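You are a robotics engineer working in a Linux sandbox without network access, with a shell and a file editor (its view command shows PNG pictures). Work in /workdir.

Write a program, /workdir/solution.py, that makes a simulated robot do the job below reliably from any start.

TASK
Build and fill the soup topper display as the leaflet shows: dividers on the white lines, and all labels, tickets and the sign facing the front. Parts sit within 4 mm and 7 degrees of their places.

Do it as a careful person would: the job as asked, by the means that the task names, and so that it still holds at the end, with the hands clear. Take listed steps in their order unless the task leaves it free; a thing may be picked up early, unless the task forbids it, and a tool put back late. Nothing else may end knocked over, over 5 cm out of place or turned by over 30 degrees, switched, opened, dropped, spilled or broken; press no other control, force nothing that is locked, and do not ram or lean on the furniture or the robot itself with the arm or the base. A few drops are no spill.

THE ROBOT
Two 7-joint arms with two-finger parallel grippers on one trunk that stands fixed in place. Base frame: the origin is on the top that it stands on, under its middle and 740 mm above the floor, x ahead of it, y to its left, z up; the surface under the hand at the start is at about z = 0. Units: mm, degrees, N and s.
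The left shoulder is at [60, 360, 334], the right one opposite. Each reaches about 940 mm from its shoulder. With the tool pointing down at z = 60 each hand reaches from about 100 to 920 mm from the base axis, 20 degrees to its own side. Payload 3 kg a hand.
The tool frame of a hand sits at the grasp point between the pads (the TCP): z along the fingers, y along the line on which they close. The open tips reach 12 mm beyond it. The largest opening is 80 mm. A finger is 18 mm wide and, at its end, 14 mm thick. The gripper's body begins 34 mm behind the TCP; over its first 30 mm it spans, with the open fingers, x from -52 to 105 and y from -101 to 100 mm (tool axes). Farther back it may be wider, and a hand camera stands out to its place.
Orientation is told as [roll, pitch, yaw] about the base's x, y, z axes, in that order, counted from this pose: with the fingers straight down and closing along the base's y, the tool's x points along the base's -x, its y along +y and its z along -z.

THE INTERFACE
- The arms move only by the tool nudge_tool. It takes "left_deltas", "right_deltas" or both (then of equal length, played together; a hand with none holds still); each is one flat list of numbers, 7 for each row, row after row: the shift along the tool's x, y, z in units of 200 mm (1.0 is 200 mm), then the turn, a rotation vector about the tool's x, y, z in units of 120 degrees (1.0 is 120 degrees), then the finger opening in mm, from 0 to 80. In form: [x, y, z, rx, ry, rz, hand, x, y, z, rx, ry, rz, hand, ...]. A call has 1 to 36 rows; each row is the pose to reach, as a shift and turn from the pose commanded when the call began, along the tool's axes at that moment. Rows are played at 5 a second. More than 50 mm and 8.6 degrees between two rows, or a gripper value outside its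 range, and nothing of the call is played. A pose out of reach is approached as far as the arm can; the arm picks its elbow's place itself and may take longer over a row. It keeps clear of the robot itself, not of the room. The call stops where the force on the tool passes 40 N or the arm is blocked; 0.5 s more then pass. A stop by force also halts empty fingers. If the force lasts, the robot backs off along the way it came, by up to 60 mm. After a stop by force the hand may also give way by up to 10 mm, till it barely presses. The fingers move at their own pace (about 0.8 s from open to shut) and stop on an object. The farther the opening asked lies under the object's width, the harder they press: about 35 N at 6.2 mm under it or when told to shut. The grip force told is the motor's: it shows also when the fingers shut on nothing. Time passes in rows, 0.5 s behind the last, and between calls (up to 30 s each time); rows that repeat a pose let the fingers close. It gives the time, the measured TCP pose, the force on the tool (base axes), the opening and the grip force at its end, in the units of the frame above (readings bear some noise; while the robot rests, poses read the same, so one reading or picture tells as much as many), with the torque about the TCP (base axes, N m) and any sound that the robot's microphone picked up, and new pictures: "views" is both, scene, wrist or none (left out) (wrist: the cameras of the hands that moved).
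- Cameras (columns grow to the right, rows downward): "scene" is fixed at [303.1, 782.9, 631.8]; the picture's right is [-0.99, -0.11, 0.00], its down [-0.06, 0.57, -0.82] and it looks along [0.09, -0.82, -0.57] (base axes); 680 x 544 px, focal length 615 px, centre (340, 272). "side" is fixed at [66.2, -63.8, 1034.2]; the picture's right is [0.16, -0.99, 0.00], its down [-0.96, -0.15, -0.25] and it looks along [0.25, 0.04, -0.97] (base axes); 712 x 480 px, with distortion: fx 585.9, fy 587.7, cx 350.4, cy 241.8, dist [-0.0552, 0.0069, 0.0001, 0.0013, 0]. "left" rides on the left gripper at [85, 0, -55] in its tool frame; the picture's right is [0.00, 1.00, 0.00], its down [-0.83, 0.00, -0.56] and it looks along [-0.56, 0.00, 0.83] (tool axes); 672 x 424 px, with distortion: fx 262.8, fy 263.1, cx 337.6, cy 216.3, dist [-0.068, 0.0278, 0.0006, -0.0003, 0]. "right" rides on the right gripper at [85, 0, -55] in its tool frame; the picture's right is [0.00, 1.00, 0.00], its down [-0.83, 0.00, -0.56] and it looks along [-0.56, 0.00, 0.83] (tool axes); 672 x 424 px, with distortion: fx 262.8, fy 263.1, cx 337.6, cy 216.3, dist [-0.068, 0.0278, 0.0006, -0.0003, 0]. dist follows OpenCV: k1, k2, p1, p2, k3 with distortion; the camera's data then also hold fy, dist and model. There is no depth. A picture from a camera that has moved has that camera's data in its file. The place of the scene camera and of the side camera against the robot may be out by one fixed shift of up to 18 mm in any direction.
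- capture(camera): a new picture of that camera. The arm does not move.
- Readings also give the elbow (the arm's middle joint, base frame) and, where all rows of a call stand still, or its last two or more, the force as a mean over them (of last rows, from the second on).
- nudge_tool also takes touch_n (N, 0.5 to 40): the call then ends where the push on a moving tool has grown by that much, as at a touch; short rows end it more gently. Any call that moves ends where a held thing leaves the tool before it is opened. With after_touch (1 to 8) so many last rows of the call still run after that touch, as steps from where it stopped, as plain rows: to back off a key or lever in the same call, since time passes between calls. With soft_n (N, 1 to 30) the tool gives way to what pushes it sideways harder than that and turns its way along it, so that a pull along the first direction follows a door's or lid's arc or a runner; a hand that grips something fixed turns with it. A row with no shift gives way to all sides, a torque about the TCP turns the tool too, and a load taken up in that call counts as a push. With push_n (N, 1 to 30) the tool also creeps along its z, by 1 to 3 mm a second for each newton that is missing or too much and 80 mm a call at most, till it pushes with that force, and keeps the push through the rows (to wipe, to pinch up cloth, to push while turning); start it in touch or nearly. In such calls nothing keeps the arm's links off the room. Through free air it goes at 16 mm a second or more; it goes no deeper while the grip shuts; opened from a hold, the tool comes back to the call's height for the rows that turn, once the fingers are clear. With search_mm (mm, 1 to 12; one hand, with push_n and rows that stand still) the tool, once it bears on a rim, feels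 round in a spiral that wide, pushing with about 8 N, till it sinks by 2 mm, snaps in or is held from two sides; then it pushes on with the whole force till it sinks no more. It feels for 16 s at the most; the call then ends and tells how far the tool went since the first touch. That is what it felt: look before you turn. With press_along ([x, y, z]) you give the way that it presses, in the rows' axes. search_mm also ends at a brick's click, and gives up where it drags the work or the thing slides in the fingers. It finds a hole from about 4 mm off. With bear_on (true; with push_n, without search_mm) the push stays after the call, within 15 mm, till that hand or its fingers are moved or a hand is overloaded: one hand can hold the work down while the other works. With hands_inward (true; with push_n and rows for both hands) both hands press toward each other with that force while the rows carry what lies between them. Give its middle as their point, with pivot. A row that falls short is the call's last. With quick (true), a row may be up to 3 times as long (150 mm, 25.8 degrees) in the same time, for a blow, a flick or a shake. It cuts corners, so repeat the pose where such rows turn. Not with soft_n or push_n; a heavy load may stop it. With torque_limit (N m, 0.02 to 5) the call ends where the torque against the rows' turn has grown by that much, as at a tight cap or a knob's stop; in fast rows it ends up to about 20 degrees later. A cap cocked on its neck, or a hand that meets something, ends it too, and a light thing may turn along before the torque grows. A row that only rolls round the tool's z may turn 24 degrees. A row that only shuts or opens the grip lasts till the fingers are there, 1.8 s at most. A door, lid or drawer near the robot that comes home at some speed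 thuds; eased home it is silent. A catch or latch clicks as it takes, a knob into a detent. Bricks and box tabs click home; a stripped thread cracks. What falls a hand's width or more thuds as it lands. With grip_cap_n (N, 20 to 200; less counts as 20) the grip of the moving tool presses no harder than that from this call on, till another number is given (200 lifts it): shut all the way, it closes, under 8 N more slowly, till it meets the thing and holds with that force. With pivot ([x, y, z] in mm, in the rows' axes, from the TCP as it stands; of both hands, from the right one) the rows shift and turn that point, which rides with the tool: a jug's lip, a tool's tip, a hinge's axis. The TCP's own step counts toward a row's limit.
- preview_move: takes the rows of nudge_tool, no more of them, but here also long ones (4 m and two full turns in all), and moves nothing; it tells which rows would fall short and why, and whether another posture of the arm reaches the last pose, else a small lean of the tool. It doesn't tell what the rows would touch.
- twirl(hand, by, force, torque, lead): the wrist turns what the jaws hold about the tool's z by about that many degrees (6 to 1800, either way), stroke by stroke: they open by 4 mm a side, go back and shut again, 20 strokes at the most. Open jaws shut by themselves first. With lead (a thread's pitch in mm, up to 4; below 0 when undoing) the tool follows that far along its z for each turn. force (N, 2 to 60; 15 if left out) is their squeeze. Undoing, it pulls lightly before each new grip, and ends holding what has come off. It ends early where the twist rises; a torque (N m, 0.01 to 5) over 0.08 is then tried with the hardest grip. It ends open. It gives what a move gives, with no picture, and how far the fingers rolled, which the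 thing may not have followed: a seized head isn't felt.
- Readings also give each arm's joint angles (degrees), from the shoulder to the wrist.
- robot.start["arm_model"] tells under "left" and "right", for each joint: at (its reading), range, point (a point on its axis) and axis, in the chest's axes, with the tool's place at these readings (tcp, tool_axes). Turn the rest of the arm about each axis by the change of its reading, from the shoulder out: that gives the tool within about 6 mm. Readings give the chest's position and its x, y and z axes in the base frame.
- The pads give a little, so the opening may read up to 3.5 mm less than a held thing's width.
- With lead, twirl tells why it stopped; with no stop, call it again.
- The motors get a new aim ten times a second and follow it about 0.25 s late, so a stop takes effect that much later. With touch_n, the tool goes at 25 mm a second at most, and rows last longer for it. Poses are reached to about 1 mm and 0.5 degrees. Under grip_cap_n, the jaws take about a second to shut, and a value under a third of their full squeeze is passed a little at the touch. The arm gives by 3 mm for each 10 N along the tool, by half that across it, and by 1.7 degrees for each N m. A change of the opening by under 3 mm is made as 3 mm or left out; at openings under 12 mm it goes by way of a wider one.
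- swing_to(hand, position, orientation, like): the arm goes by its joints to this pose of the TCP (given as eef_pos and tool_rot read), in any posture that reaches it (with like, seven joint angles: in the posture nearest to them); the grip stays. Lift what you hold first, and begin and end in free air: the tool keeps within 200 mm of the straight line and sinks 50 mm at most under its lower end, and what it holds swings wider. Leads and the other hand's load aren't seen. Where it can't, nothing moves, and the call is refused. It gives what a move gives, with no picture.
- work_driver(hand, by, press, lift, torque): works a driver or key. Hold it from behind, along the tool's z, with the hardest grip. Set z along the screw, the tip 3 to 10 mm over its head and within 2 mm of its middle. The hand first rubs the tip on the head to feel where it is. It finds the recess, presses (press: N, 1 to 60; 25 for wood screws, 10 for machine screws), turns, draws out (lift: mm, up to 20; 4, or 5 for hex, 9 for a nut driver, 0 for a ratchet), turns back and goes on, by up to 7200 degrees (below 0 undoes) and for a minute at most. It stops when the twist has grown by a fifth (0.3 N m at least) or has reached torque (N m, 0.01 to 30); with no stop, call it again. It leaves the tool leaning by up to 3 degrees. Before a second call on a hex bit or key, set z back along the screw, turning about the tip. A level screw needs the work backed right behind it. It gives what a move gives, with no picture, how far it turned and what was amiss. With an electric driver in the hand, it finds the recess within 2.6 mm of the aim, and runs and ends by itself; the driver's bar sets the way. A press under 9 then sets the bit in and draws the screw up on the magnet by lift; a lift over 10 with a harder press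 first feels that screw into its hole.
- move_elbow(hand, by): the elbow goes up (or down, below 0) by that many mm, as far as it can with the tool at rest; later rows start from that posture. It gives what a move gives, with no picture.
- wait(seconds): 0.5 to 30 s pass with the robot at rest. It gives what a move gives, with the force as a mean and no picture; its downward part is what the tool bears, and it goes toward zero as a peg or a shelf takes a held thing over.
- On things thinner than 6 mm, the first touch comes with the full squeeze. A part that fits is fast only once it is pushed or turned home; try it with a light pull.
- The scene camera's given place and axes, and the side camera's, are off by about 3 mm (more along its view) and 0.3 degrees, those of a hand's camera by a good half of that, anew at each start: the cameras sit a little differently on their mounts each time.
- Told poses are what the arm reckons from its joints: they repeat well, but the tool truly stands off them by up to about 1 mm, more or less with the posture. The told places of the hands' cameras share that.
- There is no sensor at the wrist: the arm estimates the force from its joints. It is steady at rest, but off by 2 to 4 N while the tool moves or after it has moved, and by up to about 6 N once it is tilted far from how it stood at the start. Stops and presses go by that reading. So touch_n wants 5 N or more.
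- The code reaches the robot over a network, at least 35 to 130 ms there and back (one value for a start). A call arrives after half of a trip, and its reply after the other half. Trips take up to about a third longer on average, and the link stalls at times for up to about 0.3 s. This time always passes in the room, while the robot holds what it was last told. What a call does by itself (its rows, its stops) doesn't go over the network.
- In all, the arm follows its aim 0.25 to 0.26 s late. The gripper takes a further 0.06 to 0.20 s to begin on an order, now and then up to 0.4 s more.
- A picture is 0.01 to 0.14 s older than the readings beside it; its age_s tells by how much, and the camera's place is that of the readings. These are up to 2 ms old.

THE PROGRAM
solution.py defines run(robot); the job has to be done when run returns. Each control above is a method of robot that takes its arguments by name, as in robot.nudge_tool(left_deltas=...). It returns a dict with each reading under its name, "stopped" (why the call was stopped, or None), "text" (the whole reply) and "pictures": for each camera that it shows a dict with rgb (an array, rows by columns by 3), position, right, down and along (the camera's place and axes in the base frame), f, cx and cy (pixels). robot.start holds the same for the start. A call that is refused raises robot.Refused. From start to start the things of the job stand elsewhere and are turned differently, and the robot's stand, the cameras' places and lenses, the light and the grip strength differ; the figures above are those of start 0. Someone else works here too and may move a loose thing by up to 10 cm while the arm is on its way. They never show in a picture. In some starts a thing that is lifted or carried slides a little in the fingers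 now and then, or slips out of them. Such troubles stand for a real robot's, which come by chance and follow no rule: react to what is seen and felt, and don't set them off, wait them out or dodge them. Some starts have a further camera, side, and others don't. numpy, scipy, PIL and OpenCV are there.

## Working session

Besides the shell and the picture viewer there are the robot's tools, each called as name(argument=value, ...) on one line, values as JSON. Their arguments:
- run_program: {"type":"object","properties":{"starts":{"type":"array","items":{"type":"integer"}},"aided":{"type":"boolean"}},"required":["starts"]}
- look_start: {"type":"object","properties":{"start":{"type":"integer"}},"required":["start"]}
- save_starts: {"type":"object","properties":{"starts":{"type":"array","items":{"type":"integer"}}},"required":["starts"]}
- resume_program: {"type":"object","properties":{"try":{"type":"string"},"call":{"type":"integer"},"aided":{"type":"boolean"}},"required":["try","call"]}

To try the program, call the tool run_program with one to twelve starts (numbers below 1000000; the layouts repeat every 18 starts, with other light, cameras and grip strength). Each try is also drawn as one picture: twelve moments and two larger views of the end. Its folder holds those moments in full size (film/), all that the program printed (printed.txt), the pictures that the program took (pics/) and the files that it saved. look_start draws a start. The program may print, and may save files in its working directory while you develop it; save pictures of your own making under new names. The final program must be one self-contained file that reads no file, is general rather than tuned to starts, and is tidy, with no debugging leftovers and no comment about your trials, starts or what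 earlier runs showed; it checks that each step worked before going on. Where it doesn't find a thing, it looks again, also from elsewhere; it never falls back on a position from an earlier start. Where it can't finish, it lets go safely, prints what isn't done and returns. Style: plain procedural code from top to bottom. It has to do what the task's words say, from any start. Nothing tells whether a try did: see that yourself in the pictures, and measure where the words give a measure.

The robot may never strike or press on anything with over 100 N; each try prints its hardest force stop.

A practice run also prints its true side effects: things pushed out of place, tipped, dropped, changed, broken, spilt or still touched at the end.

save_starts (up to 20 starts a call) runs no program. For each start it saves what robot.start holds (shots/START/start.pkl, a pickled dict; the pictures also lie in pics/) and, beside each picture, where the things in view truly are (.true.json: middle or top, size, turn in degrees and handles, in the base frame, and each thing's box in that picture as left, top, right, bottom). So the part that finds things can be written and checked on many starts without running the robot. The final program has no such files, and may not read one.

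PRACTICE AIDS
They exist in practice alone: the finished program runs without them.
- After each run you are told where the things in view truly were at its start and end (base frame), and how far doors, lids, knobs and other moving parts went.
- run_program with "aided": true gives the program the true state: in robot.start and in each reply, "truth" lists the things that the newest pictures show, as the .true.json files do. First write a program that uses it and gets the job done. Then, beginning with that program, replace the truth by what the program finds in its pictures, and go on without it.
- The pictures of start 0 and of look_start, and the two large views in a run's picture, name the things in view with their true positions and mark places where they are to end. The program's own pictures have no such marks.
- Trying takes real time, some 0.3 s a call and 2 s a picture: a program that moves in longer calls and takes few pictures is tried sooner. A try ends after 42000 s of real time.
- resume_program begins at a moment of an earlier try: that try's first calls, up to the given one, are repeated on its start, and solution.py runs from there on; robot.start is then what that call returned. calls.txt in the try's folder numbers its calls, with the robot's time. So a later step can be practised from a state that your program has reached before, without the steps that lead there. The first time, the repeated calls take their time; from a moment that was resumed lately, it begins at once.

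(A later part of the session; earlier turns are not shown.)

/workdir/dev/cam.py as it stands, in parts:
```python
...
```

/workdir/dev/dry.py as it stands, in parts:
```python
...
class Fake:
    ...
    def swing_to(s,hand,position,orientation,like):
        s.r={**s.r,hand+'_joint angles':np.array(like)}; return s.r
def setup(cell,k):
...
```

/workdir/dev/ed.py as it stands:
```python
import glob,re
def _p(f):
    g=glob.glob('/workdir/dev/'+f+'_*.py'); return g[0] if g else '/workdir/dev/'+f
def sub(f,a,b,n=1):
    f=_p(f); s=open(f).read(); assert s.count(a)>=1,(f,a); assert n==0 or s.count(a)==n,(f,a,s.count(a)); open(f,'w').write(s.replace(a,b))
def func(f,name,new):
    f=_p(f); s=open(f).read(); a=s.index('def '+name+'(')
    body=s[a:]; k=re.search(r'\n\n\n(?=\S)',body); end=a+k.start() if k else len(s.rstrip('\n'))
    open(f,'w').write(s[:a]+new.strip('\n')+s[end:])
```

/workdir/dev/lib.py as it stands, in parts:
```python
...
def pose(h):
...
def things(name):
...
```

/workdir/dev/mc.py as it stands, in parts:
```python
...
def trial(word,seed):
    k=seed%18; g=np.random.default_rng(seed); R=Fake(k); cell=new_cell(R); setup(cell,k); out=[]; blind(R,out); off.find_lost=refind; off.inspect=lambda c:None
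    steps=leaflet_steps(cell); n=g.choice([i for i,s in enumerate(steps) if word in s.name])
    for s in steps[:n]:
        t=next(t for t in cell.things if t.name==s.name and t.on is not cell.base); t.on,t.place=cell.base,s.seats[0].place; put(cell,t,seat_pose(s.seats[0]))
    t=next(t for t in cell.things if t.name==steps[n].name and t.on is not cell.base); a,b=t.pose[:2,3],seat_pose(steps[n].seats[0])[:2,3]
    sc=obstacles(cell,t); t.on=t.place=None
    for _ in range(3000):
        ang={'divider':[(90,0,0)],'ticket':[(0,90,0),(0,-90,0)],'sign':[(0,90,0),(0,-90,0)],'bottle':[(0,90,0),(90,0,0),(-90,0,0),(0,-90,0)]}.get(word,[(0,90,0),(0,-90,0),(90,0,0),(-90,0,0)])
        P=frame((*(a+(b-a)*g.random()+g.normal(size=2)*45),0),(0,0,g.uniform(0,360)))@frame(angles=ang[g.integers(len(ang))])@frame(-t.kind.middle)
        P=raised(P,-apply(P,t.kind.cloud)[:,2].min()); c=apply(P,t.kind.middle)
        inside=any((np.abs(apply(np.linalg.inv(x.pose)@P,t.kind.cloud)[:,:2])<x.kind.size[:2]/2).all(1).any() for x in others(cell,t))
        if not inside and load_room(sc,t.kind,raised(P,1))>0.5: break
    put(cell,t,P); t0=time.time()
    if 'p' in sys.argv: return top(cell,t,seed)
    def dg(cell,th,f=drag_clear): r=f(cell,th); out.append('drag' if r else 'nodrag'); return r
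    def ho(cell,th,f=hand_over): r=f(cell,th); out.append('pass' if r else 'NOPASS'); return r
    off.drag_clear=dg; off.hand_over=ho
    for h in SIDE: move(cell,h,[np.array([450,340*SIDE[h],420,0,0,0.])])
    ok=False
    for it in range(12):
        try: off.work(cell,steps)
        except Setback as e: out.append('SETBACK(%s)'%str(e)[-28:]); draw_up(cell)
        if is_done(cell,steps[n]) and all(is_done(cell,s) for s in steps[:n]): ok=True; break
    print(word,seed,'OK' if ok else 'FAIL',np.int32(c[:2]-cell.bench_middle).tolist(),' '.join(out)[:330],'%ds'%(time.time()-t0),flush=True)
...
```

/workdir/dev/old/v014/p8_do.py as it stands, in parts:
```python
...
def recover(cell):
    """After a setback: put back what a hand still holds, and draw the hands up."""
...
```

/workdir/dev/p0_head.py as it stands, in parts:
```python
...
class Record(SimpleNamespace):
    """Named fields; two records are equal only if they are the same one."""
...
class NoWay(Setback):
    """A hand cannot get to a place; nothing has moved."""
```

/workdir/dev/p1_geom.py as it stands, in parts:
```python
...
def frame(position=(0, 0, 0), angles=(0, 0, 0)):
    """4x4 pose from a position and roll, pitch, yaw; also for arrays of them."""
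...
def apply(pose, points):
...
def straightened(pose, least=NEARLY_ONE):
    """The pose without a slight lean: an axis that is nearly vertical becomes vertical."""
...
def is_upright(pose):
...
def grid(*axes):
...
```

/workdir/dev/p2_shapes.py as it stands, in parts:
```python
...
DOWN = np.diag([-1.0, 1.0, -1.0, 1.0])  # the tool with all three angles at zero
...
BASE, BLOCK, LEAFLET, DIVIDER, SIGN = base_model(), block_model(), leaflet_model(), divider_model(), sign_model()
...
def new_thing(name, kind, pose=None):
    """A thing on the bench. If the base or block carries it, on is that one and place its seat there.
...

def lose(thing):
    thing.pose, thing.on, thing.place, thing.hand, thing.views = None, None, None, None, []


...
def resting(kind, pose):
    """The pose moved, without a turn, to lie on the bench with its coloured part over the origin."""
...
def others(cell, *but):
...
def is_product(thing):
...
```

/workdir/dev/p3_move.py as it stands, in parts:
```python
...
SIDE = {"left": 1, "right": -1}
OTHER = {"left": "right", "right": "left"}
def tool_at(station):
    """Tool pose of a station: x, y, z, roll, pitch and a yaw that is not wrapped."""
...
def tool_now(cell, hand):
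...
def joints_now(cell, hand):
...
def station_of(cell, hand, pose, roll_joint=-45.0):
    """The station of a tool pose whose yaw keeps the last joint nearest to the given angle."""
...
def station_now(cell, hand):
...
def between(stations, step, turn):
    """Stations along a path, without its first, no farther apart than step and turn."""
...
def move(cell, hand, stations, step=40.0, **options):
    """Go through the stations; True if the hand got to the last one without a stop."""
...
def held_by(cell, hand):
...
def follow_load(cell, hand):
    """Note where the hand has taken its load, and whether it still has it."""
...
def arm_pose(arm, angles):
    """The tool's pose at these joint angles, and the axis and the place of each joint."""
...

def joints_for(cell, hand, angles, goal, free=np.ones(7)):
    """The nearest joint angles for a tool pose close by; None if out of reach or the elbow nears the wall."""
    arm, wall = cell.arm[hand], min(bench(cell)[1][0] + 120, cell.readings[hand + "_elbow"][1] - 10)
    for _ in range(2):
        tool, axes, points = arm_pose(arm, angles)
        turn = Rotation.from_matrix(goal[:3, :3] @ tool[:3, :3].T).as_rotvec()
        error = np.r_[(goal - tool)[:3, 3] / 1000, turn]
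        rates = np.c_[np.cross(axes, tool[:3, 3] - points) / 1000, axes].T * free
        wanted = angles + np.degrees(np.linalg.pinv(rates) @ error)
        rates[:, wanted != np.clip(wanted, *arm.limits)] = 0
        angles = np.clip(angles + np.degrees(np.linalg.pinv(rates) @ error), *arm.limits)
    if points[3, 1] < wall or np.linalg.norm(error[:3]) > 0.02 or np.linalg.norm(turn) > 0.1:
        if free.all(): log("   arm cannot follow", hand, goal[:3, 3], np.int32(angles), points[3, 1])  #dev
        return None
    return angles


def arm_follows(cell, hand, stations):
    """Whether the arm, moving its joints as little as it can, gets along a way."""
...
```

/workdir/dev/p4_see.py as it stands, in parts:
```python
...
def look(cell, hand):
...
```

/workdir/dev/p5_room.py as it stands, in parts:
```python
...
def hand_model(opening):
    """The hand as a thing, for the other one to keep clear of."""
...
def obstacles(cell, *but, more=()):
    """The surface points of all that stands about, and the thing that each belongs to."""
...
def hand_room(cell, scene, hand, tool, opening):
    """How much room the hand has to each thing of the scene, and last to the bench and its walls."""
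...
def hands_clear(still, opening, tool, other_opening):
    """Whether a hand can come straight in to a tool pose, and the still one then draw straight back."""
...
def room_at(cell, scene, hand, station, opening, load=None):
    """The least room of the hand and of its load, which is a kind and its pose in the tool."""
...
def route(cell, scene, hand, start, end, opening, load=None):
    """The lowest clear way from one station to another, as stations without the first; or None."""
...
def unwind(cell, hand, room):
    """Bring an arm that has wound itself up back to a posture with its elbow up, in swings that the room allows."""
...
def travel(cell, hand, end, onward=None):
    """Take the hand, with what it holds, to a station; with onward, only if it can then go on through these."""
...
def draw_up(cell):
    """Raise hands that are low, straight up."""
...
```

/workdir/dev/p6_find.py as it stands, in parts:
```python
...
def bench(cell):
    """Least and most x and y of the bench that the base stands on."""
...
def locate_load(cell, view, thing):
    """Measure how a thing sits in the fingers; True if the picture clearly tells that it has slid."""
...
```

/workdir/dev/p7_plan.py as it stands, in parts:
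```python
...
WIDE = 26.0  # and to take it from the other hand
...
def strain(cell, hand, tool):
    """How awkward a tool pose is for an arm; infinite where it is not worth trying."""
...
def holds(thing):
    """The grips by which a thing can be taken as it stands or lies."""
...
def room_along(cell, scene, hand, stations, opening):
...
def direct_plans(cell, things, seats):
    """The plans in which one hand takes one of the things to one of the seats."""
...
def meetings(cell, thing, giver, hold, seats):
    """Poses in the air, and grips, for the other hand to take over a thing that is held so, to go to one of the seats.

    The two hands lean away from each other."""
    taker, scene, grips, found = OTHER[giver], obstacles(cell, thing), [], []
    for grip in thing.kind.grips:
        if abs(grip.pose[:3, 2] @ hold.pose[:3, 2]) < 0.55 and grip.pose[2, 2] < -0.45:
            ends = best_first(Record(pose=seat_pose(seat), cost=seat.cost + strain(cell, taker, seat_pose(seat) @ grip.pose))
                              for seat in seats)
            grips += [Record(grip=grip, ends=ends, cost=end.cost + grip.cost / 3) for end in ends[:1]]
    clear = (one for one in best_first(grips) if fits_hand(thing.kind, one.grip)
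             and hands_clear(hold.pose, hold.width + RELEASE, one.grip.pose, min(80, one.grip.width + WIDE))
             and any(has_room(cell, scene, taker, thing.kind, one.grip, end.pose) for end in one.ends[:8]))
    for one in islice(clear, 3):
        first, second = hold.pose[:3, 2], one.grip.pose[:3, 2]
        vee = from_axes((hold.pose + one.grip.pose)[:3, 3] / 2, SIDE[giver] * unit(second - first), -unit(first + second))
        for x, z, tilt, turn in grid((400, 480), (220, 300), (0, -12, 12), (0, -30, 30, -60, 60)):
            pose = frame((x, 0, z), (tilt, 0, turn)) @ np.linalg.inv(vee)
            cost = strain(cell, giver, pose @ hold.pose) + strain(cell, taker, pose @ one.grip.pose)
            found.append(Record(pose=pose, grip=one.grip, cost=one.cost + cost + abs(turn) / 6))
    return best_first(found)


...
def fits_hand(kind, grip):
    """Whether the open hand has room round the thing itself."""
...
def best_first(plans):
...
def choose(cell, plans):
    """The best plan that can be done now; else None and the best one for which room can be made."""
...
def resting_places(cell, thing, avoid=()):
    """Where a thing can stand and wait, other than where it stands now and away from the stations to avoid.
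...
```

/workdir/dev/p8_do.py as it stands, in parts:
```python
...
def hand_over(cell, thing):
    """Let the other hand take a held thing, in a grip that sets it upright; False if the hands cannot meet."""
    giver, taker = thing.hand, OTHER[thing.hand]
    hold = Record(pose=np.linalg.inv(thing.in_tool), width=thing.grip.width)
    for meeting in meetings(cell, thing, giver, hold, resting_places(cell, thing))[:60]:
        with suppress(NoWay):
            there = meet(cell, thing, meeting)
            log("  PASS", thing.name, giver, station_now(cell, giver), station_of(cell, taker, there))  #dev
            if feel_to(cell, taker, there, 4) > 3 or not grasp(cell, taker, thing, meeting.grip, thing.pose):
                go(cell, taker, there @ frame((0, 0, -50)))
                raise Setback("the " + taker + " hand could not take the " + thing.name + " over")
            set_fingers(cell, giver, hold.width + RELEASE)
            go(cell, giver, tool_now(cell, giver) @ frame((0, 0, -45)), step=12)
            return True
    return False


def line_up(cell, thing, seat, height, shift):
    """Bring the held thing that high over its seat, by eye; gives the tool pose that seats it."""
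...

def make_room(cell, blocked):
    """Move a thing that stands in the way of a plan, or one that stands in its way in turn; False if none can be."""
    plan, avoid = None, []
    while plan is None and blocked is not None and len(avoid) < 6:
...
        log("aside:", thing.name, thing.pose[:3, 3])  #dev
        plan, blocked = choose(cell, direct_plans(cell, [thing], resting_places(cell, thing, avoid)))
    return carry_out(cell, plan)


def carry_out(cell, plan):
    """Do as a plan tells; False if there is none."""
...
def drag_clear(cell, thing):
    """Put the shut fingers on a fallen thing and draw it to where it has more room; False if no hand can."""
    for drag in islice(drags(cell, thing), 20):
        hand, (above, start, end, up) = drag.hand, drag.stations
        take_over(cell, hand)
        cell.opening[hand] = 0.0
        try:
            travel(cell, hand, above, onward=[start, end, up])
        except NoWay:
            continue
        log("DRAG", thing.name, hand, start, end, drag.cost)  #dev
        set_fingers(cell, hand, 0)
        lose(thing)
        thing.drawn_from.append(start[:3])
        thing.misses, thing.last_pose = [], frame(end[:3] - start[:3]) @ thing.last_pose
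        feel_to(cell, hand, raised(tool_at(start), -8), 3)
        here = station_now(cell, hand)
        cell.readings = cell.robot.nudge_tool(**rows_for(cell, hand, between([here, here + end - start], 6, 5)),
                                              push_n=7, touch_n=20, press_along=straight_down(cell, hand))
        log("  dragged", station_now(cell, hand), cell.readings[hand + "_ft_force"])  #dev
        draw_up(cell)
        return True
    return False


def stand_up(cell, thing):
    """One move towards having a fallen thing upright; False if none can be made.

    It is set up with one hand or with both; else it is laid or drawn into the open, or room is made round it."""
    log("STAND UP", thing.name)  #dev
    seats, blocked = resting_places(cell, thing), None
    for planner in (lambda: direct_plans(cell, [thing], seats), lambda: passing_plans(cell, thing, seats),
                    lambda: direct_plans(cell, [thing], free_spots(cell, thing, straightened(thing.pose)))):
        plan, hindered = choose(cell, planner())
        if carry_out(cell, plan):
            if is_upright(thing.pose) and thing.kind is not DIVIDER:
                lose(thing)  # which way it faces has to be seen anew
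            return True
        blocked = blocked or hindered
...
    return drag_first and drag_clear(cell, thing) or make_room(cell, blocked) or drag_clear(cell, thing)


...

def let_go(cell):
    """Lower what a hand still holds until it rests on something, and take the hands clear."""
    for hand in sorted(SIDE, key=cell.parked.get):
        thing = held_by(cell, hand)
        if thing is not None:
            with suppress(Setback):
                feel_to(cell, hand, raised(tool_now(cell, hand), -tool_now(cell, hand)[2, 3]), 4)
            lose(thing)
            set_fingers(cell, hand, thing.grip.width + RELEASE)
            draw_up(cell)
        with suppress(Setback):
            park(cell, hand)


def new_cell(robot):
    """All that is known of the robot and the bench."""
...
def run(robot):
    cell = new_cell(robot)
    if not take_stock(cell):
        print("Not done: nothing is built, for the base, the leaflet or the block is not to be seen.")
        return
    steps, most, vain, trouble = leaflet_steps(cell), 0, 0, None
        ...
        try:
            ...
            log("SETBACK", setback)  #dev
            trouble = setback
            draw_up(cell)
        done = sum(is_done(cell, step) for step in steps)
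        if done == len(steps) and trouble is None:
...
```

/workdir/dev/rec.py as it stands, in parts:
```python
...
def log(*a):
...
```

View /workdir/view/a.png

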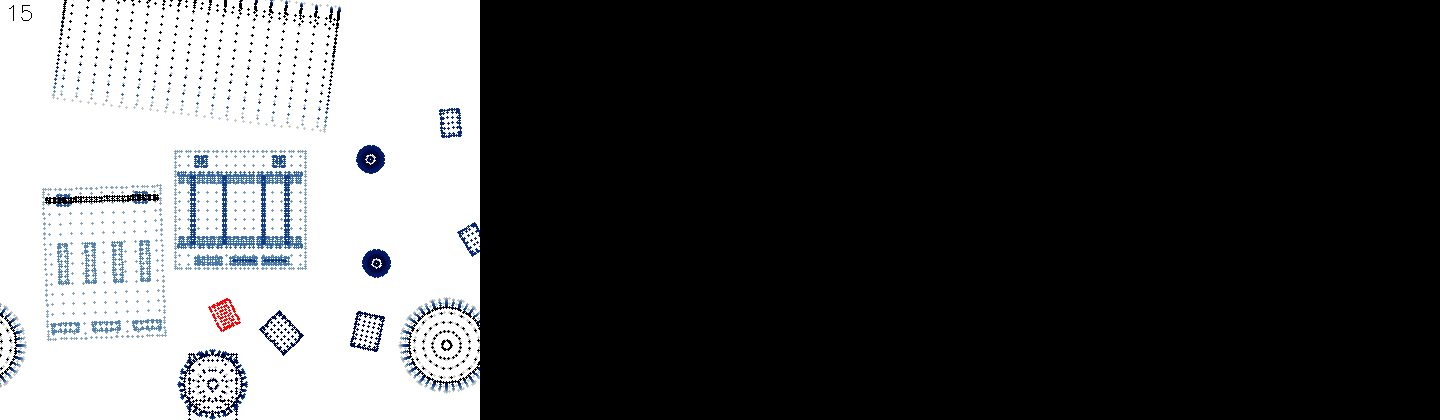

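```bash
cd /workdir/dev; cat > t36.py <<'EOF'
from dry import *
R=Fake(0); cell=new_cell(R); setup(cell,0)
cell.things=cell.things[:2]+[t for t in cell.things if t.name in('mast','arm foot')]; sc=obstacles(cell)
def follow(hand,q,sts):
    for st in between(sts,40,10):
        q=joints_for(cell,hand,q,tool_at(st))
        if q is None: return None
    return q
for hand in SIDE:
    park={"left":(320,680,430,0,0,40),"right":(520,-422,500,0,0,0)}[hand]; park=np.array(park,float); low=np.array([368,8,60,0,0,0.])
    q0=follow(hand,joints_now(cell,hand),[station_now(cell,hand),park]); q1=follow(hand,joints_now(cell,hand),[station_now(cell,hand),low])
    for base in (0,180):
      for x,z in grid((400,480,560,620),(240,340)):
        s=''
        for turn in (-60,-30,0,30,60):
          for roll in (35,45,57):
            T=frame((x,0,z),(-SIDE[hand]*roll,0,turn))@frame(angles=(0,0,base))@DOWN; st=station_of(cell,hand,T)
            if strain(cell,hand,T)==np.inf: s+='-'; continue
            w=route(cell,sc,hand,park,st,80); q=w and follow(hand,q0,[park]+w)
            l=station_of(cell,hand,tool_at([368,8,60,0,0,base])); 
            if q is None: s+='x'; continue
            w2=route(cell,sc,hand,st,l,20); w3=route(cell,sc,hand,st,park,20)
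            a,b=follow(hand,q,[st]+w2),follow(hand,q,[st]+w3)
            s+='!' if a is None or b is None else str(min(9,int(abs(q[2])/15)))
          s+=' '
        print(hand,base,int(x),int(z),s)
EOF
OMP_NUM_THREADS=1 python3 t36.py
```

```text
left 0 400 240 000 000 000 103 46x 
left 0 400 340 000 000 000 210 33! 
left 0 480 240 00x 000 000 100 !0x 
left 0 480 340 00x 000 000 100 34! 
left 0 560 240 xxx 00x 000 000 x2x 
left 0 560 340 xxx 00x 000 100 3!x 
left 0 620 240 xxx xxx 000 000 00x 
left 0 620 340 xxx xxx 000 100 2xx 
left 180 400 240 665 56x 56x !xx 2xx 
left 180 400 340 555 455 345 1!! 01! 
left 180 480 240 66x 666 66x 7xx 13x 
left 180 480 340 66x 555 455 2!! 01x 
left 180 560 240 xxx !6x x6x 1!x 01! 
left 180 560 340 xxx x6x 365 1!x 00! 
left 180 620 240 xx- xxx 2xx 0xx 10! 
left 180 620 340 xx- xxx 2x6 02x 00! 
right 0 400 240 41x 111 100 000 000 
right 0 400 340 331 111 100 000 000 
right 0 480 240 xxx 110 000 000 00x 
right 0 480 340 33x 110 000 000 00x 
right 0 560 240 x0x 110 000 00x xxx 
right 0 560 340 2xx 110 000 00x xxx 
right 0 620 240 00x 110 000 xxx xxx 
right 0 620 340 10x 110 000 xxx xxx 
right 180 400 240 2xx !!x 4xx 4xx xxx 
right 180 400 340 01x 12! 2xx 2xx xxx 
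right 180 480 240 12! 1xx 26x xxx xxx 
right 180 480 340 01x 135 14x 24x xxx 
right 180 560 240 00! 0xx 01x 0xx xxx 
right 180 560 340 00! 01x 026 12x xxx 
right 180 620 240 00! 12! 00x xxx xx- 
right 180 620 340 00! 00x 002 xxx xx- 
```

```bash
cd /workdir/dev; cat > t37.py <<'EOF'
from dry import *
t=new_thing('d',DIVIDER,frame((0,0,2),(90,0,0)))
for h in holds(t):
    T=t.pose@h.pose; x=h.pose[0,3]; p=round(np.degrees(np.arcsin(h.pose[0,2])))
    if x<15 or p not in(0,-20,-30): continue
    s=[]
    for g in DIVIDER.grips:
        gp=round(np.degrees(np.arcsin(g.pose[0,2])))
        if g.pose[2,2]<-.8 and abs(g.pose[:3,2]@h.pose[:3,2])<.55 and fits_hand(DIVIDER,g) and hands_clear(h.pose,47,g.pose,30): s.append('%d/%d%s'%(g.pose[0,3],gp,'S' if g.pose[0,0]*h.pose[0,0]>0 else 'o'))
    print(int(x),p,'cam',int(np.sign(h.pose[0,0])),' '.join(s))
EOF
python3 t37.py
```

```text
34 0 cam 1 -25/30o -25/20o -25/10o -25/10S -25/20S -25/30S
34 -20 cam 1 0/30o 0/20o 0/20S 0/30S -25/30o -25/20o -25/10o -25/0o -25/0S -25/10S -25/20S -25/30S
34 -30 cam 1 0/30o 0/20o 0/10o 0/10S 0/20S 0/30S -25/30o -25/20o -25/10o -25/0o -25/-10o -25/0S -25/10S -25/20S -25/30S
34 0 cam -1 -25/30S -25/20S -25/10S -25/10o -25/20o -25/30o
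34 -20 cam -1 0/30S 0/20S 0/20o 0/30o -25/30S -25/20S -25/10S -25/0S -25/0o -25/10o -25/20o -25/30o
34 -30 cam -1 0/30S 0/20S 0/10S 0/10o 0/20o 0/30o -25/30S -25/20S -25/10S -25/0S -25/-10S -25/0o -25/10o -25/20o -25/30o
46 0 cam 1 0/30o 0/30S -25/30o -25/20o -25/10o -25/0o -25/0S -25/10S -25/20S -25/30S
46 -20 cam 1 0/30o 0/20o 0/10o 0/10S 0/20S 0/30S -25/30o -25/20o -25/10o -25/0o -25/-10o -25/0S -25/10S -25/20S -25/30S 25/30o 25/30S
46 -30 cam 1 0/30o 0/20o 0/10o 0/0o 0/0S 0/10S 0/20S 0/30S -25/30o -25/20o -25/10o -25/0o -25/-10o -25/0S -25/10S -25/20S -25/30S 25/30o 25/20o 25/20S 25/30S
46 0 cam -1 0/30S 0/30o -25/30S -25/20S -25/10S -25/0S -25/0o -25/10o -25/20o -25/30o
46 -20 cam -1 0/30S 0/20S 0/10S 0/10o 0/20o 0/30o -25/30S -25/20S -25/10S -25/0S -25/-10S -25/0o -25/10o -25/20o -25/30o 25/30S 25/30o
46 -30 cam -1 0/30S 0/20S 0/10S 0/0S 0/0o 0/10o 0/20o 0/30o -25/30S -25/20S -25/10S -25/0S -25/-10S -25/0o -25/10o -25/20o -25/30o 25/30S 25/20S 25/20o 25/30o
20 0 cam 1 -25/30o -25/30S
20 -20 cam 1 0/30o 0/30S -25/30o -25/20o -25/10o -25/10S -25/20S -25/30S
20 -30 cam 1 0/30o 0/20o 0/20S 0/30S -25/30o -25/20o -25/10o -25/0o -25/0S -25/10S -25/20S -25/30S
20 0 cam -1 -25/30S -25/30o
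20 -20 cam -1 0/30S 0/30o -25/30S -25/20S -25/10S -25/10o -25/20o -25/30o
20 -30 cam -1 0/30S 0/20S 0/20o 0/30o -25/30S -25/20S -25/10S -25/0S -25/0o -25/10o -25/20o -25/30o
```

```bash
cd /workdir/dev && cat > e1.py <<'EOF'
from ed import *
sub('p7','''            grips += [Record(grip=grip, ends=ends, cost=end.cost + grip.cost / 3) for end in ends[:1]]''',
'''            cost = grip.cost / 3 - 10 * grip.pose[:3, 0] @ hold.pose[:3, 0]
            grips += [Record(grip=grip, ends=ends, cost=cost + end.cost) for end in ends[:1]]''')
sub('p7','for one in islice(clear, 3):','for one in islice(clear, 4):')
sub('p7','''            cost = strain(cell, giver, pose @ hold.pose) + strain(cell, taker, pose @ one.grip.pose)
''','''            tools = {giver: pose @ hold.pose, taker: pose @ one.grip.pose}
            cost = sum(strain(cell, hand, tool) + 40 * max(0, tool[0, 0] + 0.3) for hand, tool in tools.items())
''')
sub('p7','The two hands lean away from each other."""','The two hands lean away from each other, best with their cameras towards the robot."""')
func('p8','meet','''def parted(hand, station):
    """The station to which a hand goes on from a meeting: to its own side, and upright."""
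    return np.r_[station[:3] + (20, 130 * SIDE[hand], 20), 0, 0, station[5]]


def meet(cell, thing, meeting):
    """Hold a thing out at a meeting, and bring the other hand close; gives the tool pose that takes it."""
    giver, taker, grip = thing.hand, OTHER[thing.hand], meeting.grip
    cell.opening[taker] = min(80.0, grip.width + WIDE)
    back, there = [station_of(cell, taker, meeting.pose @ grip.pose @ frame((0, 0, -short))) for short in (50, 0)]
    scene = obstacles(cell, thing)
    way = route(cell, scene, taker, station_now(cell, taker), back, 80)
    if not (way and room_at(cell, scene, taker, there, 80) > 10 and arm_follows(cell, taker, [*way, there, parted(taker, there)])):
        raise NoWay("the " + taker + " hand cannot get to the other")
    station = station_of(cell, giver, meeting.pose @ np.linalg.inv(thing.in_tool))
    travel(cell, giver, station, onward=[parted(giver, station)])
    locate_load(cell, look(cell, giver), thing)
    back, there = [station_of(cell, taker, thing.pose @ grip.pose @ frame((0, 0, -short))) for short in (50, 0)]
    travel(cell, taker, back, onward=[there])
    return tool_at(there)
''')
sub('p8','''frame((0, 0, -45)), step=12)
            return True
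''','''frame((0, 0, -45)), step=12)
            for hand in (giver, taker):
                with suppress(NoWay):
                    travel(cell, hand, parted(hand, station_now(cell, hand)))
            return True
''')
EOF
python3 e1.py; export OMP_NUM_THREADS=1; (timeout 570 python3 mc.py divider 6,28,0,2,3,5,8,14,16,17,36,37,38,39,40,41,42,43,44,45,46,47 > /tmp/a.txt 2>&1 & (timeout 100 python3 mc.py ticket 16,1,5,18,19,20,21,22,23;  timeout 450 python3 mc.py sign 0 18) > /tmp/b.txt 2>&1; wait); cat /tmp/a.txt /tmp/b.txt | grep -v "no truth" | cut -c1-150
```

```text
divider 6 OK [-142, 70] Rdiv>lift/0 pass Ldiv/0 6s
divider 28 OK [-52, 144] Ldiv>lift/30 pass Rdiv/0 3s
divider 0 OK [-33, 134] drag Rdiv>lift/0 pass 11s
divider 2 OK [0, 166] drag Rdiv>lift/0 pass Lcro>aside/0 Ldiv/0 12s
divider 3 OK [-140, 47] Ldiv>lift/0 pass 2s
divider 5 OK [-56, 141] drag Rdiv>lift/0 pass Rdiv/0 10s
divider 8 OK [-78, 123] Rdiv>lift/0 pass Ldiv/10 5s
divider 14 OK [-142, 13] Rdiv>lift/0 pass Rdiv/10 4s
divider 16 OK [-36, -156] Rdiv>lift/0 pass Ldiv/0 6s
divider 17 OK [-156, 111] Rdiv>lift/0 pass Ldiv/10 5s
divider 36 OK [-52, 145] drag Rdiv>lift/0 pass Ldiv/0 11s
divider 37 OK [-151, 61] Rdiv>lift/0 pass Rdiv/10 7s
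divider 38 OK [14, 177] Rdiv>lift/0 pass Rdiv/0 4s
divider 39 FAIL [-124, 60] nodrag Rher>aside/0 nodrag nodrag SETBACK(n divider cannot be taken up) nodrag nodrag SETBACK(n divider cannot be taken up)
divider 40 FAIL [29, 157] nodrag nodrag SETBACK(n divider cannot be taken up) nodrag nodrag SETBACK(n divider cannot be taken up) nodrag nodrag SETBAC
divider 41 OK [18, 158] drag Rdiv>lift/0 pass Rdiv/0 11s
divider 42 OK [-147, 61] Rdiv>lift/0 pass Ldiv/0 5s
divider 43 OK [-117, 131] Rdiv>lift/0 pass Ldiv/0 3s
divider 44 OK [86, 196] Rdiv>lift/0 pass Ldiv/10 3s
divider 45 OK [33, 159] Rdiv>lift/0 pass Ldiv/0 5s
divider 46 OK [-52, 144] Rdiv>lift/0 pass 6s
divider 47 OK [-67, 158] Rdiv>lift/0 pass Rdiv/0 6s
ticket 16 OK [-164, 173] drag Rgre>lift/30 pass Lcro>aside/0 Rgre/40 7s
ticket 1 OK [-202, -133] Lgre>aside/0 Lgre>lift/30 pass Rgre/10 4s
ticket 5 OK [-118, 100] Lred>aside/20 Lred>aside/0 Lred>aside/0 Lred>lift/30 pass Rred/0 5s
ticket 18 OK [-107, 147] Lred>lift/30 pass Rred/0 1s
ticket 19 OK [-118, 25] Rgre>aside/0 Lgre>aside/0 Lgre>lift/30 pass Rgre/10 5s
ticket 20 OK [-22, 134] Rred>lift/30 pass Rred/0 1s
ticket 21 FAIL [-118, -48] nodrag nodrag SETBACK(ow ticket cannot be taken up) nodrag nodrag SETBACK(ow ticket cannot be taken up) nodrag nodrag SETBA
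ticket 22 OK [-242, 127] Rred>lift/30 pass Lred/-10e 2s
ticket 23 OK [-149, 161] Lyel>lift/50 pass Ryel/0 1s
sign 0 OK [27, 157] Lsig>lift/0 pass Lsig/0 4s
sign 1 OK [67, 165] Lsig>lift/0 pass Lsig/0 2s
sign 2 OK [135, 368] Lsig>lift/0 pass Lsig/0 1s
sign 3 OK [64, 188] Lsig>lift/0 pass Rsig/0 2s
sign 4 OK [72, 143] Rsig>lift/0 pass Lsig/0 4s
sign 5 OK [129, 424] Lsig>lift/0 pass Rsig/0 3s
sign 6 OK [61, 72] drag drag drag drag drag Rsig>lift/0 pass Lsig/0 54s
sign 7 FAIL [81, 86] nodrag nodrag SETBACK(llen sign cannot be taken up) nodrag nodrag SETBACK(llen sign cannot be taken up) nodrag nodrag SETBACK(lle
sign 8 OK [9, 292] Rsig>lift/20 pass Lsig/0 3s
sign 9 OK [142, 398] Lsig>lift/0 pass Lsig/0 2s
sign 10 OK [140, 367] Lsig>lift/0 pass Lsig/0 2s
sign 11 OK [154, 293] Lsig>aside/0 Lsig>lift/0 pass Lsig/0 6s
sign 12 OK [139, 302] Lsig>lift/0 pass Lsig/0 2s
sign 13 OK [152, 312] Lsig>lift/0 pass Lsig/0 2s
sign 14 FAIL [-4, 76] nodrag nodrag SETBACK(llen sign cannot be taken up) nodrag nodrag SETBACK(llen sign cannot be taken up) nodrag nodrag SETBACK(ll
sign 15 OK [114, 34] nodrag Rchi>aside/0 Rsig>lift/20 pass Rchi/10 Rsig/0 12s
```

```bash
cd /workdir/dev; export OMP_NUM_THREADS=1; rm -f ../view/a.png; python3 mc.py divider 39,40,29 p >/dev/null;  (timeout 500 python3 mc.py bottle 0 16 > /tmp/a.txt 2>&1 & (timeout 250 python3 mc.py herb 0 10;  timeout 250 python3 mc.py crouton 10 20) > /tmp/b.txt 2>&1; wait); cat /tmp/a.txt /tmp/b.txt | grep -v "no truth" | cut -c1-130
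```

```text
bottle 0 OK [-163, -107] Rchi>lift/20 pass Lchi/10 22s
bottle 1 OK [36, -155] Rchi>lift/20 pass Lchi/0 6s
bottle 2 OK [-59, -336] Lchi>aside/50 SETBACK( clear way for the left hand) Rchi/10 1s
bottle 3 OK [6, -291] Rchi>aside/50 Rchi/0 1s
bottle 4 OK [-195, 22] Rchi>aside/-30 Rchi/10 1s
bottle 5 OK [-31, -135] Rchi>aside/19 Lchi>lift/0 pass Rchi/10 30s
bottle 6 OK [-66, -186] Lchi>lift/0 pass Rchi/0 17s
bottle 7 OK [-93, -174] Rchi>aside/-30 Rchi/10 1s
bottle 8 OK [-188, 26] Rchi>lift/0 pass Lchi/0 24s
bottle 9 OK [-220, -166] Rchi>aside/50 Rchi/0 1s
bottle 10 OK [72, -226] Rchi>aside/-30 Rchi/10 1s
bottle 11 OK [98, -208] Rchi>lift/20 pass Lchi/0 9s
bottle 12 OK [153, -295] Rchi>aside/-30 Rchi/10 1s
bottle 13 OK [-17, -158] Rchi>aside/-30 Rchi/10 1s
bottle 14 OK [-68, -239] Lchi>lift/0 pass Rchi/0 23s
bottle 15 OK [85, -181] Lchi>lift/0 pass Rchi/10 10s
herb 0 OK [101, -137] Lher>lift/0 pass Rher/0 3s
herb 1 OK [-130, -43] Rher>lift/0 pass Lher/0 4s
herb 2 OK [-93, -119] drag Lher>lift/0 pass Rher/0 10s
herb 3 OK [-94, -160] Rher>lift/0 pass Lher/0 5s
herb 4 OK [54, -158] Rchi>aside/0 Rher>lift/0 pass Lher/0 9s
herb 5 OK [-58, -207] Lher>lift/20 pass Rher/20 3s
herb 6 OK [-141, -273] Lher>lift/0 pass Rher/0 3s
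herb 7 OK [-133, -209] Rcro>aside/0 Lher>lift/30 pass Rher/0 7s
herb 8 OK [16, -157] Rher>aside/50 Rher/0 1s
herb 9 OK [-152, -107] Rher>lift/20 pass Lher/0 5s
crouton 10 OK [-23, -148] Rcro>aside/50 Rcro/0 0s
crouton 11 OK [-18, -153] Rcro>aside/-30 Rcro/0 0s
crouton 12 OK [-4, -280] Lcro>aside/50 Rcro/0 0s
crouton 13 FAIL [121, -227] Lchi>aside/0 Lcro>aside/50 SETBACK( clear way for the left hand) NOPASS SETBACK(on carton cannot be se
crouton 14 FAIL [-31, -328] Rcro>aside/0 Rcro>lift/0 pass SETBACK(clear way for the right hand) SETBACK(clear way for the right ha
crouton 15 OK [-139, -131] Lcro>lift/0 pass Rcro/0 3s
crouton 16 OK [-140, -120] Lcro>lift/0 pass Rcro/0 4s
crouton 17 OK [-89, -222] Lcro>aside/50 Lcro/0 0s
crouton 18 OK [-59, -206] Rcro>lift/20 pass Lcro/0 4s
crouton 19 OK [-22, -290] Rcro>lift/0 pass Lcro/0 3s
```

View /workdir/view/a.png

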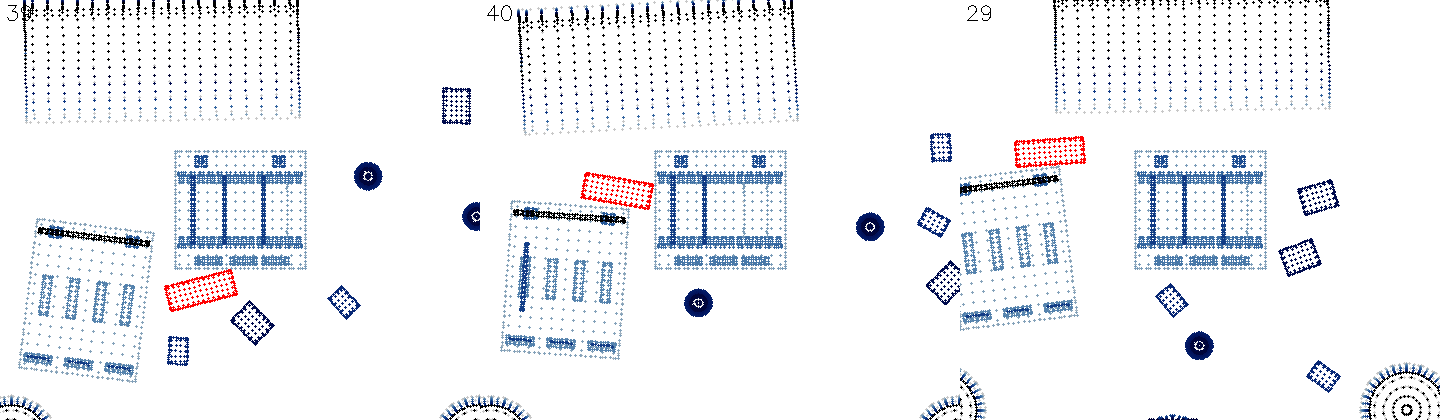

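```bash
cd /workdir/dev; export OMP_NUM_THREADS=1; for s in "crouton 13," "crouton 14," "bottle 2,"; do echo == $s; timeout 40 python3 -u mc.py $s v 2>&1 | sed 's/\.0\b//g; s/, /,/g' | grep -v "off aim\|lowered\|STAND" | cut -c1-150 | head -13; done
```

```text
== crouton 13,
   arm cannot follow right [465,-211.6,87] [164,3,-150,156,-47,20,97] -360.5
   arm cannot follow right [463.3,-225.8,124] [-89,-6,107,157,-55,11,109] -271.2
aside: chili bottle [374,-218,0]
  try chili bottle left [374,-218,105,0,0,-199] [555,363,105,0,0,-40] width 24.6 cost 56.7 room 30
  gripped 24.6 0 [0,0,0]
   arm cannot follow left [455,-287,102] [76,49,-21,86,-149,11,-7] 91
  try crouton carton left [466.6,-197.3,26,-0,50,-225.1] [455,-287,78,-0,-40,0] width 40 cost 150.5 room 0.7
   unwound [20,6,-20,138,3,35,-43] [2,6,-2,138,0,35,-40] [2,6,-2,138,0,35,-40] room 30
  gripped 40 0 [0,0,0]
   preview: 11 fall short [(1,[89,75,-64,54,-140,-33,43])]
  put away crouton carton [455,-287,0] 77
   preview: 11 fall short [(1,[89,73,-65,54,-141,-33,43])]
  put away crouton carton [455,-287,0] 78.3
== crouton 14,
  try crouton carton right [361.1,-290.3,26,0,0,-39.1] [554.8,-282.2,26,0,0,-39.1] width 40 cost 35.1 room 4.5
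  gripped 40 0 [0,0,0]
  try crouton carton right [505.2,-241.8,26,0,0,-39.1] [505.2,-241.8,176,0,0,-39.1] width 40 cost 111.6 room 13
  gripped 40 0 [0,0,0]
   arm cannot follow right [395.3,-43.5,189.6] [81,-1,-54,158,-60,-8,37] -326.9
   arm cannot follow right [395.3,-90.4,290.9] [51,-24,-14,154,0,33,-22] -422.6
  PASS crouton carton right [465.3,-25.4,200.9,0,-33,60] [494.7,25.4,239.1,-57,0,-30]
  gripped 52 0 [0,0,0]
   arm cannot follow right [456.4,-68.3,242] [-80,19,110,152,-18,11,-15] -424.7
   arm cannot follow right [464.2,-100.9,282.2] [-102,23,129,153,-22,17,-4] -445.6
   arm cannot follow right [452,-131.1,239.1] [-110,18,134,156,-25,16,7] -422.8
   arm cannot follow right [464.2,-100.9,282.2] [-102,23,129,153,-22,17,-4] -445.6
   arm cannot follow right [452,-131.1,239.1] [-110,18,134,156,-25,16,7] -422.8
== bottle 2,
  try chili bottle left [282.7,-292.6,23.8,0,50,-234] [405,-308.2,97,0,-40,-90] width 24.6 cost 121.2 room 8.2
  gripped 24.6 0.1 [0,0,0]
   preview: 8 fall short [(1,[81,99,-116,27,-113,-33,14])]
  put away chili bottle [405,-312,0] 62.4
STEP chili bottle [-21.5,48] 0 
  try chili bottle right [405,-312,105,0,10,40] [346.5,56,117,0,10,40] width 24.6 cost 58.8 room 1.1
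  gripped 24.6 0 [0,0,0]
bottle 2 OK [-59,-336] Lchi>aside/50 SETBACK( clear way for the left hand) Rchi/10 1s
```

```bash
cd /workdir/dev && cat > e1.py <<'EOF'
from ed import *
func('p5','way_to','''def surroundings(cell, hand):
    """What a hand has to keep clear of, how wide its fingers stand, and its load."""
    thing, other = held_by(cell, hand), OTHER[hand]
    beside = new_thing("hand", hand_model(round(cell.readings[other + "_grip_width"])), tool_now(cell, other))
    return (obstacles(cell, thing, more=[] if cell.parked[other] else [beside]),
            max(cell.opening[hand], cell.readings[hand + "_grip_width"]), thing and (thing.kind, thing.in_tool))


def way_to(cell, hand, end):
    """A clear way for the hand, with what it holds, from where it is; or None."""
    if any(np.linalg.norm(end - vain) < 8 for vain in cell.stopped[hand]):
        return None
    scene, opening, load = surroundings(cell, hand)
    if cell.parked[OTHER[hand]]:
        unwind(cell, hand, room_at(cell, scene, hand, station_now(cell, hand), opening, load))
    return route(cell, scene, hand, station_now(cell, hand), end, opening, load)


def swing_home(cell, hand):
    """Take an arm that has no way on back to its first posture by its joints, rising till that swing is clear."""
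    arm, start = cell.arm[hand], cell.robot.start
    for _ in range(4):
        (scene, opening, load), now = surroundings(cell, hand), joints_now(cell, hand)
        poses = [arm_pose(arm, now + (arm.at - now) * share) for share in np.linspace(0, 1, 30)]
        if all(room_at(cell, scene, hand, station_of(cell, hand, tool), opening, load) > 15
               and joints[3, 1] > elbow_limit(cell, hand) for tool, _, joints in poses):
            cell.readings = cell.robot.swing_to(hand=hand, position=start[hand + "_eef_pos"],
                                                orientation=start[hand + "_tool_rot"], like=arm.at.tolist())
            cell.parked[hand] = False
            follow_load(cell, hand)
            log("  SWUNG", hand, np.int32(now), np.int32(joints_now(cell, hand)))  #dev
            return
        higher = station_now(cell, hand) + (0, 0, 60, 0, 0, 0)
        if room_at(cell, scene, hand, higher, opening, load) < 5 or not move(cell, hand, [higher]):
            return
''')
sub('p3','''def joints_for(''','''def elbow_limit(cell, hand):
    """The least y for an elbow, which keeps it off the wall on the right."""
    return min(bench(cell)[1][0] + 120, cell.readings[hand + "_elbow"][1] - 10)


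def joints_for(''')
sub('p3','''    arm, wall = cell.arm[hand], min(bench(cell)[1][0] + 120, cell.readings[hand + "_elbow"][1] - 10)
''','''    arm = cell.arm[hand]
''')
sub('p3','if points[3, 1] < wall or','if points[3, 1] < elbow_limit(cell, hand) or')
func('p8','make_room','''def move_aside(cell, thing, avoid):
    """Move a thing away from the stations to avoid, or first one that stands in its way; False if none can be."""
    for _ in range(3):
        log("aside:", thing.name, thing.pose[:3, 3])  #dev
        plan, blocked = choose(cell, direct_plans(cell, [thing], resting_places(cell, thing, avoid)))
        if plan is not None or blocked is None:
            break
        thing, avoid = blocked.blockers[0], avoid + [blocked.take.stations[2], blocked.leave[2]]
    return carry_out(cell, plan)


def make_room(cell, blocked):
    """Move a thing that stands in the way of a plan; False if there is none that can be moved."""
    return blocked is not None and move_aside(cell, blocked.blockers[0], [blocked.take.stations[2], blocked.leave[2]])


def clear_around(cell, thing):
    """Move a loose product away from around a thing; False if there is none that can be moved."""
    place = apply(thing.pose, thing.kind.heart)
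    near = [Record(thing=one, cost=np.linalg.norm((one.pose[:3, 3] - place)[:2])) for one in others(cell, thing)
            if is_product(one) and one.on is None and is_upright(one.pose)]
    return any(move_aside(cell, one.thing, [place]) for one in best_first(near) if one.cost < 160)
''')
sub('p8','''    return drag_first and drag_clear(cell, thing) or make_room(cell, blocked) or drag_clear(cell, thing)
''','''    if drag_first:
        return drag_clear(cell, thing) or make_room(cell, blocked) or clear_around(cell, thing)
    return make_room(cell, blocked) or clear_around(cell, thing) or drag_clear(cell, thing)
''')
sub('p8','''    drag_first = not is_product(thing) and len(thing.drawn_from) % 3 < 2
    if drag_first:''','''    if not is_product(thing) and len(thing.drawn_from) % 3 < 2:''')
func('p7','drags','''def drag_shifts(cell, scene, thing):
    """Shifts of a fallen thing along the bench to where the fingers have more room for it, the best first."""
    kind, found = thing.kind, []
    cloud, heart = apply(thing.pose, kind.cloud), apply(thing.pose, kind.heart)
    flat, lowest = frame((*heart[:2], 0)) @ resting(kind, straightened(thing.pose, 0)), cloud[:, 2].min()
    pinches = [(flat @ grip.pose, grip.width + grip.spare) for grip in holds(Record(kind=kind, pose=flat))]
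    pinches = [(tool, opening) for tool, opening in pinches if tool[2, 2] < -0.99][:12]
    higher = cKDTree(scene.points[scene.points[:, 2] > lowest + 2, :2])
    for bearing, length in grid(np.arange(24) * np.pi / 12, (25, 45, 80, 120, 160, 200)[:6 if lowest < 5 else 2]):
        shift = length * np.array([np.cos(bearing), np.sin(bearing), 0])
        bumps = sum(higher.query((cloud + shift * k / length)[:, :2])[0].min() < 3 for k in np.arange(length, 10, -15))
        rooms = [hand_room(cell, scene, "left", frame(shift) @ tool, opening)[:-1].min() for tool, opening in pinches]
        gain = 2 * np.clip([*rooms, 0], -15, 8).mean() + 25 * (max(rooms, default=0) > 2)
        again = any(np.linalg.norm((heart + shift - place)[:2]) < 40 for place in thing.drawn_from)
        found.append(Record(shift=shift, cost=length / 25 + 8 * bumps + 30 * again - gain))
    return [one.shift for one in best_first(found)]


def drags(cell, thing):
    """Hands and stations to draw a fallen thing by its top to a better place, the best first."""
    scene, cloud, heart = obstacles(cell, thing), apply(thing.pose, thing.kind.cloud), apply(thing.pose, thing.kind.heart)
    longest = np.ptp(thing.kind.solids[0].corners, axis=0)
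    ahead, starts = thing.pose[:3, np.argmax(longest)] * longest.max() * 0.35, []
    for spot, pitch, turn in grid((0, 1, -1), (0, 20, -20, 35), range(0, 360, 30)):
        point = heart + spot * ahead
        point[2] = cloud[np.linalg.norm((cloud - point)[:, :2], axis=1) < 14, 2].max() + abs(pitch) / 6
        tool = frame(point, (0, pitch, turn)) @ DOWN @ frame((0, 0, -12))
        if hand_room(cell, scene, "left", tool, 0).min() > -1:
            starts += [Record(hand=hand, tool=tool, ahead=spot * ahead, cost=strain(cell, hand, tool) + 20 * abs(spot))
                       for hand in SIDE]
    for shift in drag_shifts(cell, scene, thing)[:60] if starts else ():
        ways = [start for start in best_first(starts) if start.ahead @ shift > -1]
        for start in ways[::len(ways) // 25 + 1]:
            tools = [frame(by) @ start.tool for by in ((0, 0, 30), (0, 0, 0), shift, shift + (0, 0, 60))]
            if strain(cell, start.hand, tools[2]) < 90 and hand_room(cell, scene, start.hand, tools[2], 0).min() > -1:
                stations = [station_of(cell, start.hand, tool) for tool in tools]
                if room_along(cell, scene, start.hand, stations, 0).min() > -1:
                    yield start.hand, stations
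''')
sub('p8','''    for drag in islice(drags(cell, thing), 20):
        hand, (above, start, end, up) = drag.hand, drag.stations
''','''    for hand, (above, start, end, up) in islice(drags(cell, thing), 40):
''')
sub('p8',', start, end, drag.cost)',', start, end)')
sub('p8','''        lose(thing)
        thing.drawn_from.append(start[:3])
''','''        thing.drawn_from.append(apply(thing.pose, thing.kind.heart))
        lose(thing)
''')
sub('p8','''            trouble = setback
            draw_up(cell)
''','''            trouble = setback
            recover(cell, vain > 0 and vain % 2 == 0)
''')
sub('p8','''def let_go(cell):''','''def recover(cell, start_afresh):
    """Raise the hands after a setback; when setbacks follow each other, the arms go back to their first posture."""
    draw_up(cell)
    for hand in SIDE:
        if start_afresh and not cell.parked[hand]:
            with suppress(Setback, cell.robot.Refused):
                swing_home(cell, hand)


def let_go(cell):''')
sub('mc.py',"draw_up(cell)\n","recover(cell,it>0 and it%2==0)\n")
sub('dry.py',"s.r={**s.r,hand+'_joint angles':np.array(like)}","s.r={**s.r,hand+'_joint angles':np.array(like),hand+'_eef_pos':position,hand+'_tool_rot':orientation}")
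EOF
python3 e1.py; export OMP_NUM_THREADS=1; (timeout 570 python3 mc.py divider 39,40,29,4,33,13,20,15,21,48,49,50,51,52,53,54,55 > /tmp/a.txt 2>&1 & (timeout 200 python3 mc.py ticket 15,21,24,25,26,27,28,29,30,31,32,33,39;  timeout 350 python3 mc.py crouton 13,14,20,21,22,23,24,25,26,27) > /tmp/b.txt 2>&1; wait); cat /tmp/a.txt /tmp/b.txt | grep -v "no truth" | cut -c1-150
```

```text
divider 39 OK [-124, 60] drag drag Lcro>aside/0 Lher>aside/10 Rdiv>lift/0 pass 26s
divider 40 FAIL [29, 157] nodrag SETBACK(n divider cannot be taken up) SETBACK(the fallen divider cannot be taken up) nodrag SETBACK(n divider cannot 
divider 29 OK [89, 230] drag Ldiv>lift/0 pass Rcro>aside/0 Rdiv/0 12s
divider 4 FAIL [72, 235] nodrag SETBACK(n divider cannot be taken up) SETBACK(the fallen divider cannot be taken up) nodrag SETBACK(n divider cannot b
divider 33 OK [-125, 37] drag drag Lcro>aside/0 drag Ldiv>lift/0 pass 26s
divider 13 OK [1, 130] drag Rdiv>lift/0 pass 10s
divider 20 OK [-51, 125] drag Rdiv>lift/0 pass Lcro>aside/0 Ldiv/0 14s
   (out of reach right [ 402 -489  869] (0, [14, 34, 19, 14, -118, 155, -121]) )
divider 15 FAIL [-90, -126] drag drag Lcro>aside/0 Lchi>aside/0 Rcro>aside/50 SETBACK(clear way for the right hand) SETBACK(there is no clear way for 
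divider 21 OK [-119, 85] drag drag Lcro>aside/0 Rdiv>lift/0 pass Rdiv/0 20s
divider 48 OK [28, 129] drag Rdiv>lift/0 pass Rdiv/10 13s
divider 49 OK [-59, 127] drag Rdiv>lift/0 pass Rdiv/0 9s
divider 50 OK [-20, 382] Ldiv>lift/0 pass 3s
divider 51 OK [-119, 43] drag drag drag drag drag Lcro>aside/0 drag Ldiv>lift/0 pass Rdiv/0 46s
divider 52 OK [-92, 364] Ldiv>lift/20 pass 2s
divider 53 OK [29, 121] drag Ldiv>lift/0 pass 11s
divider 54 OK [-114, 97] Rdiv>lift/0 pass Ldiv/0 3s
divider 55 OK [-152, 90] Rdiv>lift/0 pass 6s
ticket 15 FAIL [-161, 23] nodrag Lcro>aside/0 drag drag drag drag drag Lcro>aside/0 Lred>aside/-20 Lred>aside/20 Lred>aside/20 Lred>aside/20 Lred>asid
ticket 21 OK [-118, -48] nodrag Lcro>aside/0 drag Lyel>lift/40 pass Ryel/0e 5s
ticket 24 OK [-157, 99] Lgre>lift/30 pass Rgre/0 1s
ticket 25 OK [-100, 129] drag Rgre>aside/0 Lgre>lift/40 pass Rcro>aside/0 Rgre/10 5s
ticket 26 OK [-134, 113] Rred>lift/40 pass Rred/0 1s
ticket 27 OK [-173, 100] Ryel>lift/40 pass Ryel/0e 2s
ticket 28 OK [-138, 107] Lgre>aside/0 Lgre>lift/40 pass Rgre/10 3s
ticket 29 OK [-120, 124] Rred>lift/40 pass Rred/0 2s
ticket 30 OK [-129, 103] Ryel>aside/20 Lyel>lift/40 pass Ryel/0e 4s
ticket 31 OK [-192, 147] Rgre>lift/30 pass Lgre/0 2s
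ticket 32 OK [-132, 139] drag SETBACK(clear way for the right hand) SETBACK(there is no clear way for the right hand) SETBACK(clear way for the right 
ticket 33 FAIL [-158, 89] drag drag Lcro>aside/0 drag drag drag drag drag drag Lcro>aside/0 Lred>aside/-20 Lcro>aside/0 20s
ticket 39 OK [-146, 72] Lred>aside/0 Lred>lift/40 pass Rred/10 3s
crouton 13 OK [121, -227] Lchi>aside/0 Lcro>aside/50 SETBACK( clear way for the left hand) SETBACK(there is no clear way for the left hand) NOPASS SET
crouton 14 OK [-31, -328] Rcro>aside/0 Rcro>lift/0 pass SETBACK(clear way for the right hand) SETBACK(there is no clear way for the right hand) SETBAC
crouton 20 OK [-199, -266] Lcro>aside/0 Lcro>lift/0 pass Rcro/0 5s
crouton 21 OK [-180, 21] Rcro>lift/0 pass Lcro/0 4s
crouton 22 OK [97, -389] Rcro>aside/-30 Rcro/0 0s
crouton 23 OK [-6, -267] Rcro>lift/0 pass Lcro/0 3s
crouton 24 OK [26, -200] Rcro>aside/0 Rcro>lift/0 pass Lcro/0 5s
crouton 25 OK [-128, -391] Rcro>aside/50 Rcro/0 0s
crouton 26 OK [-136, -161] Lcro>lift/0 pass Rcro/0 4s
crouton 27 OK [52, -342] Rcro>aside/0 Rcro>lift/0 pass Lcro/0 5s
```

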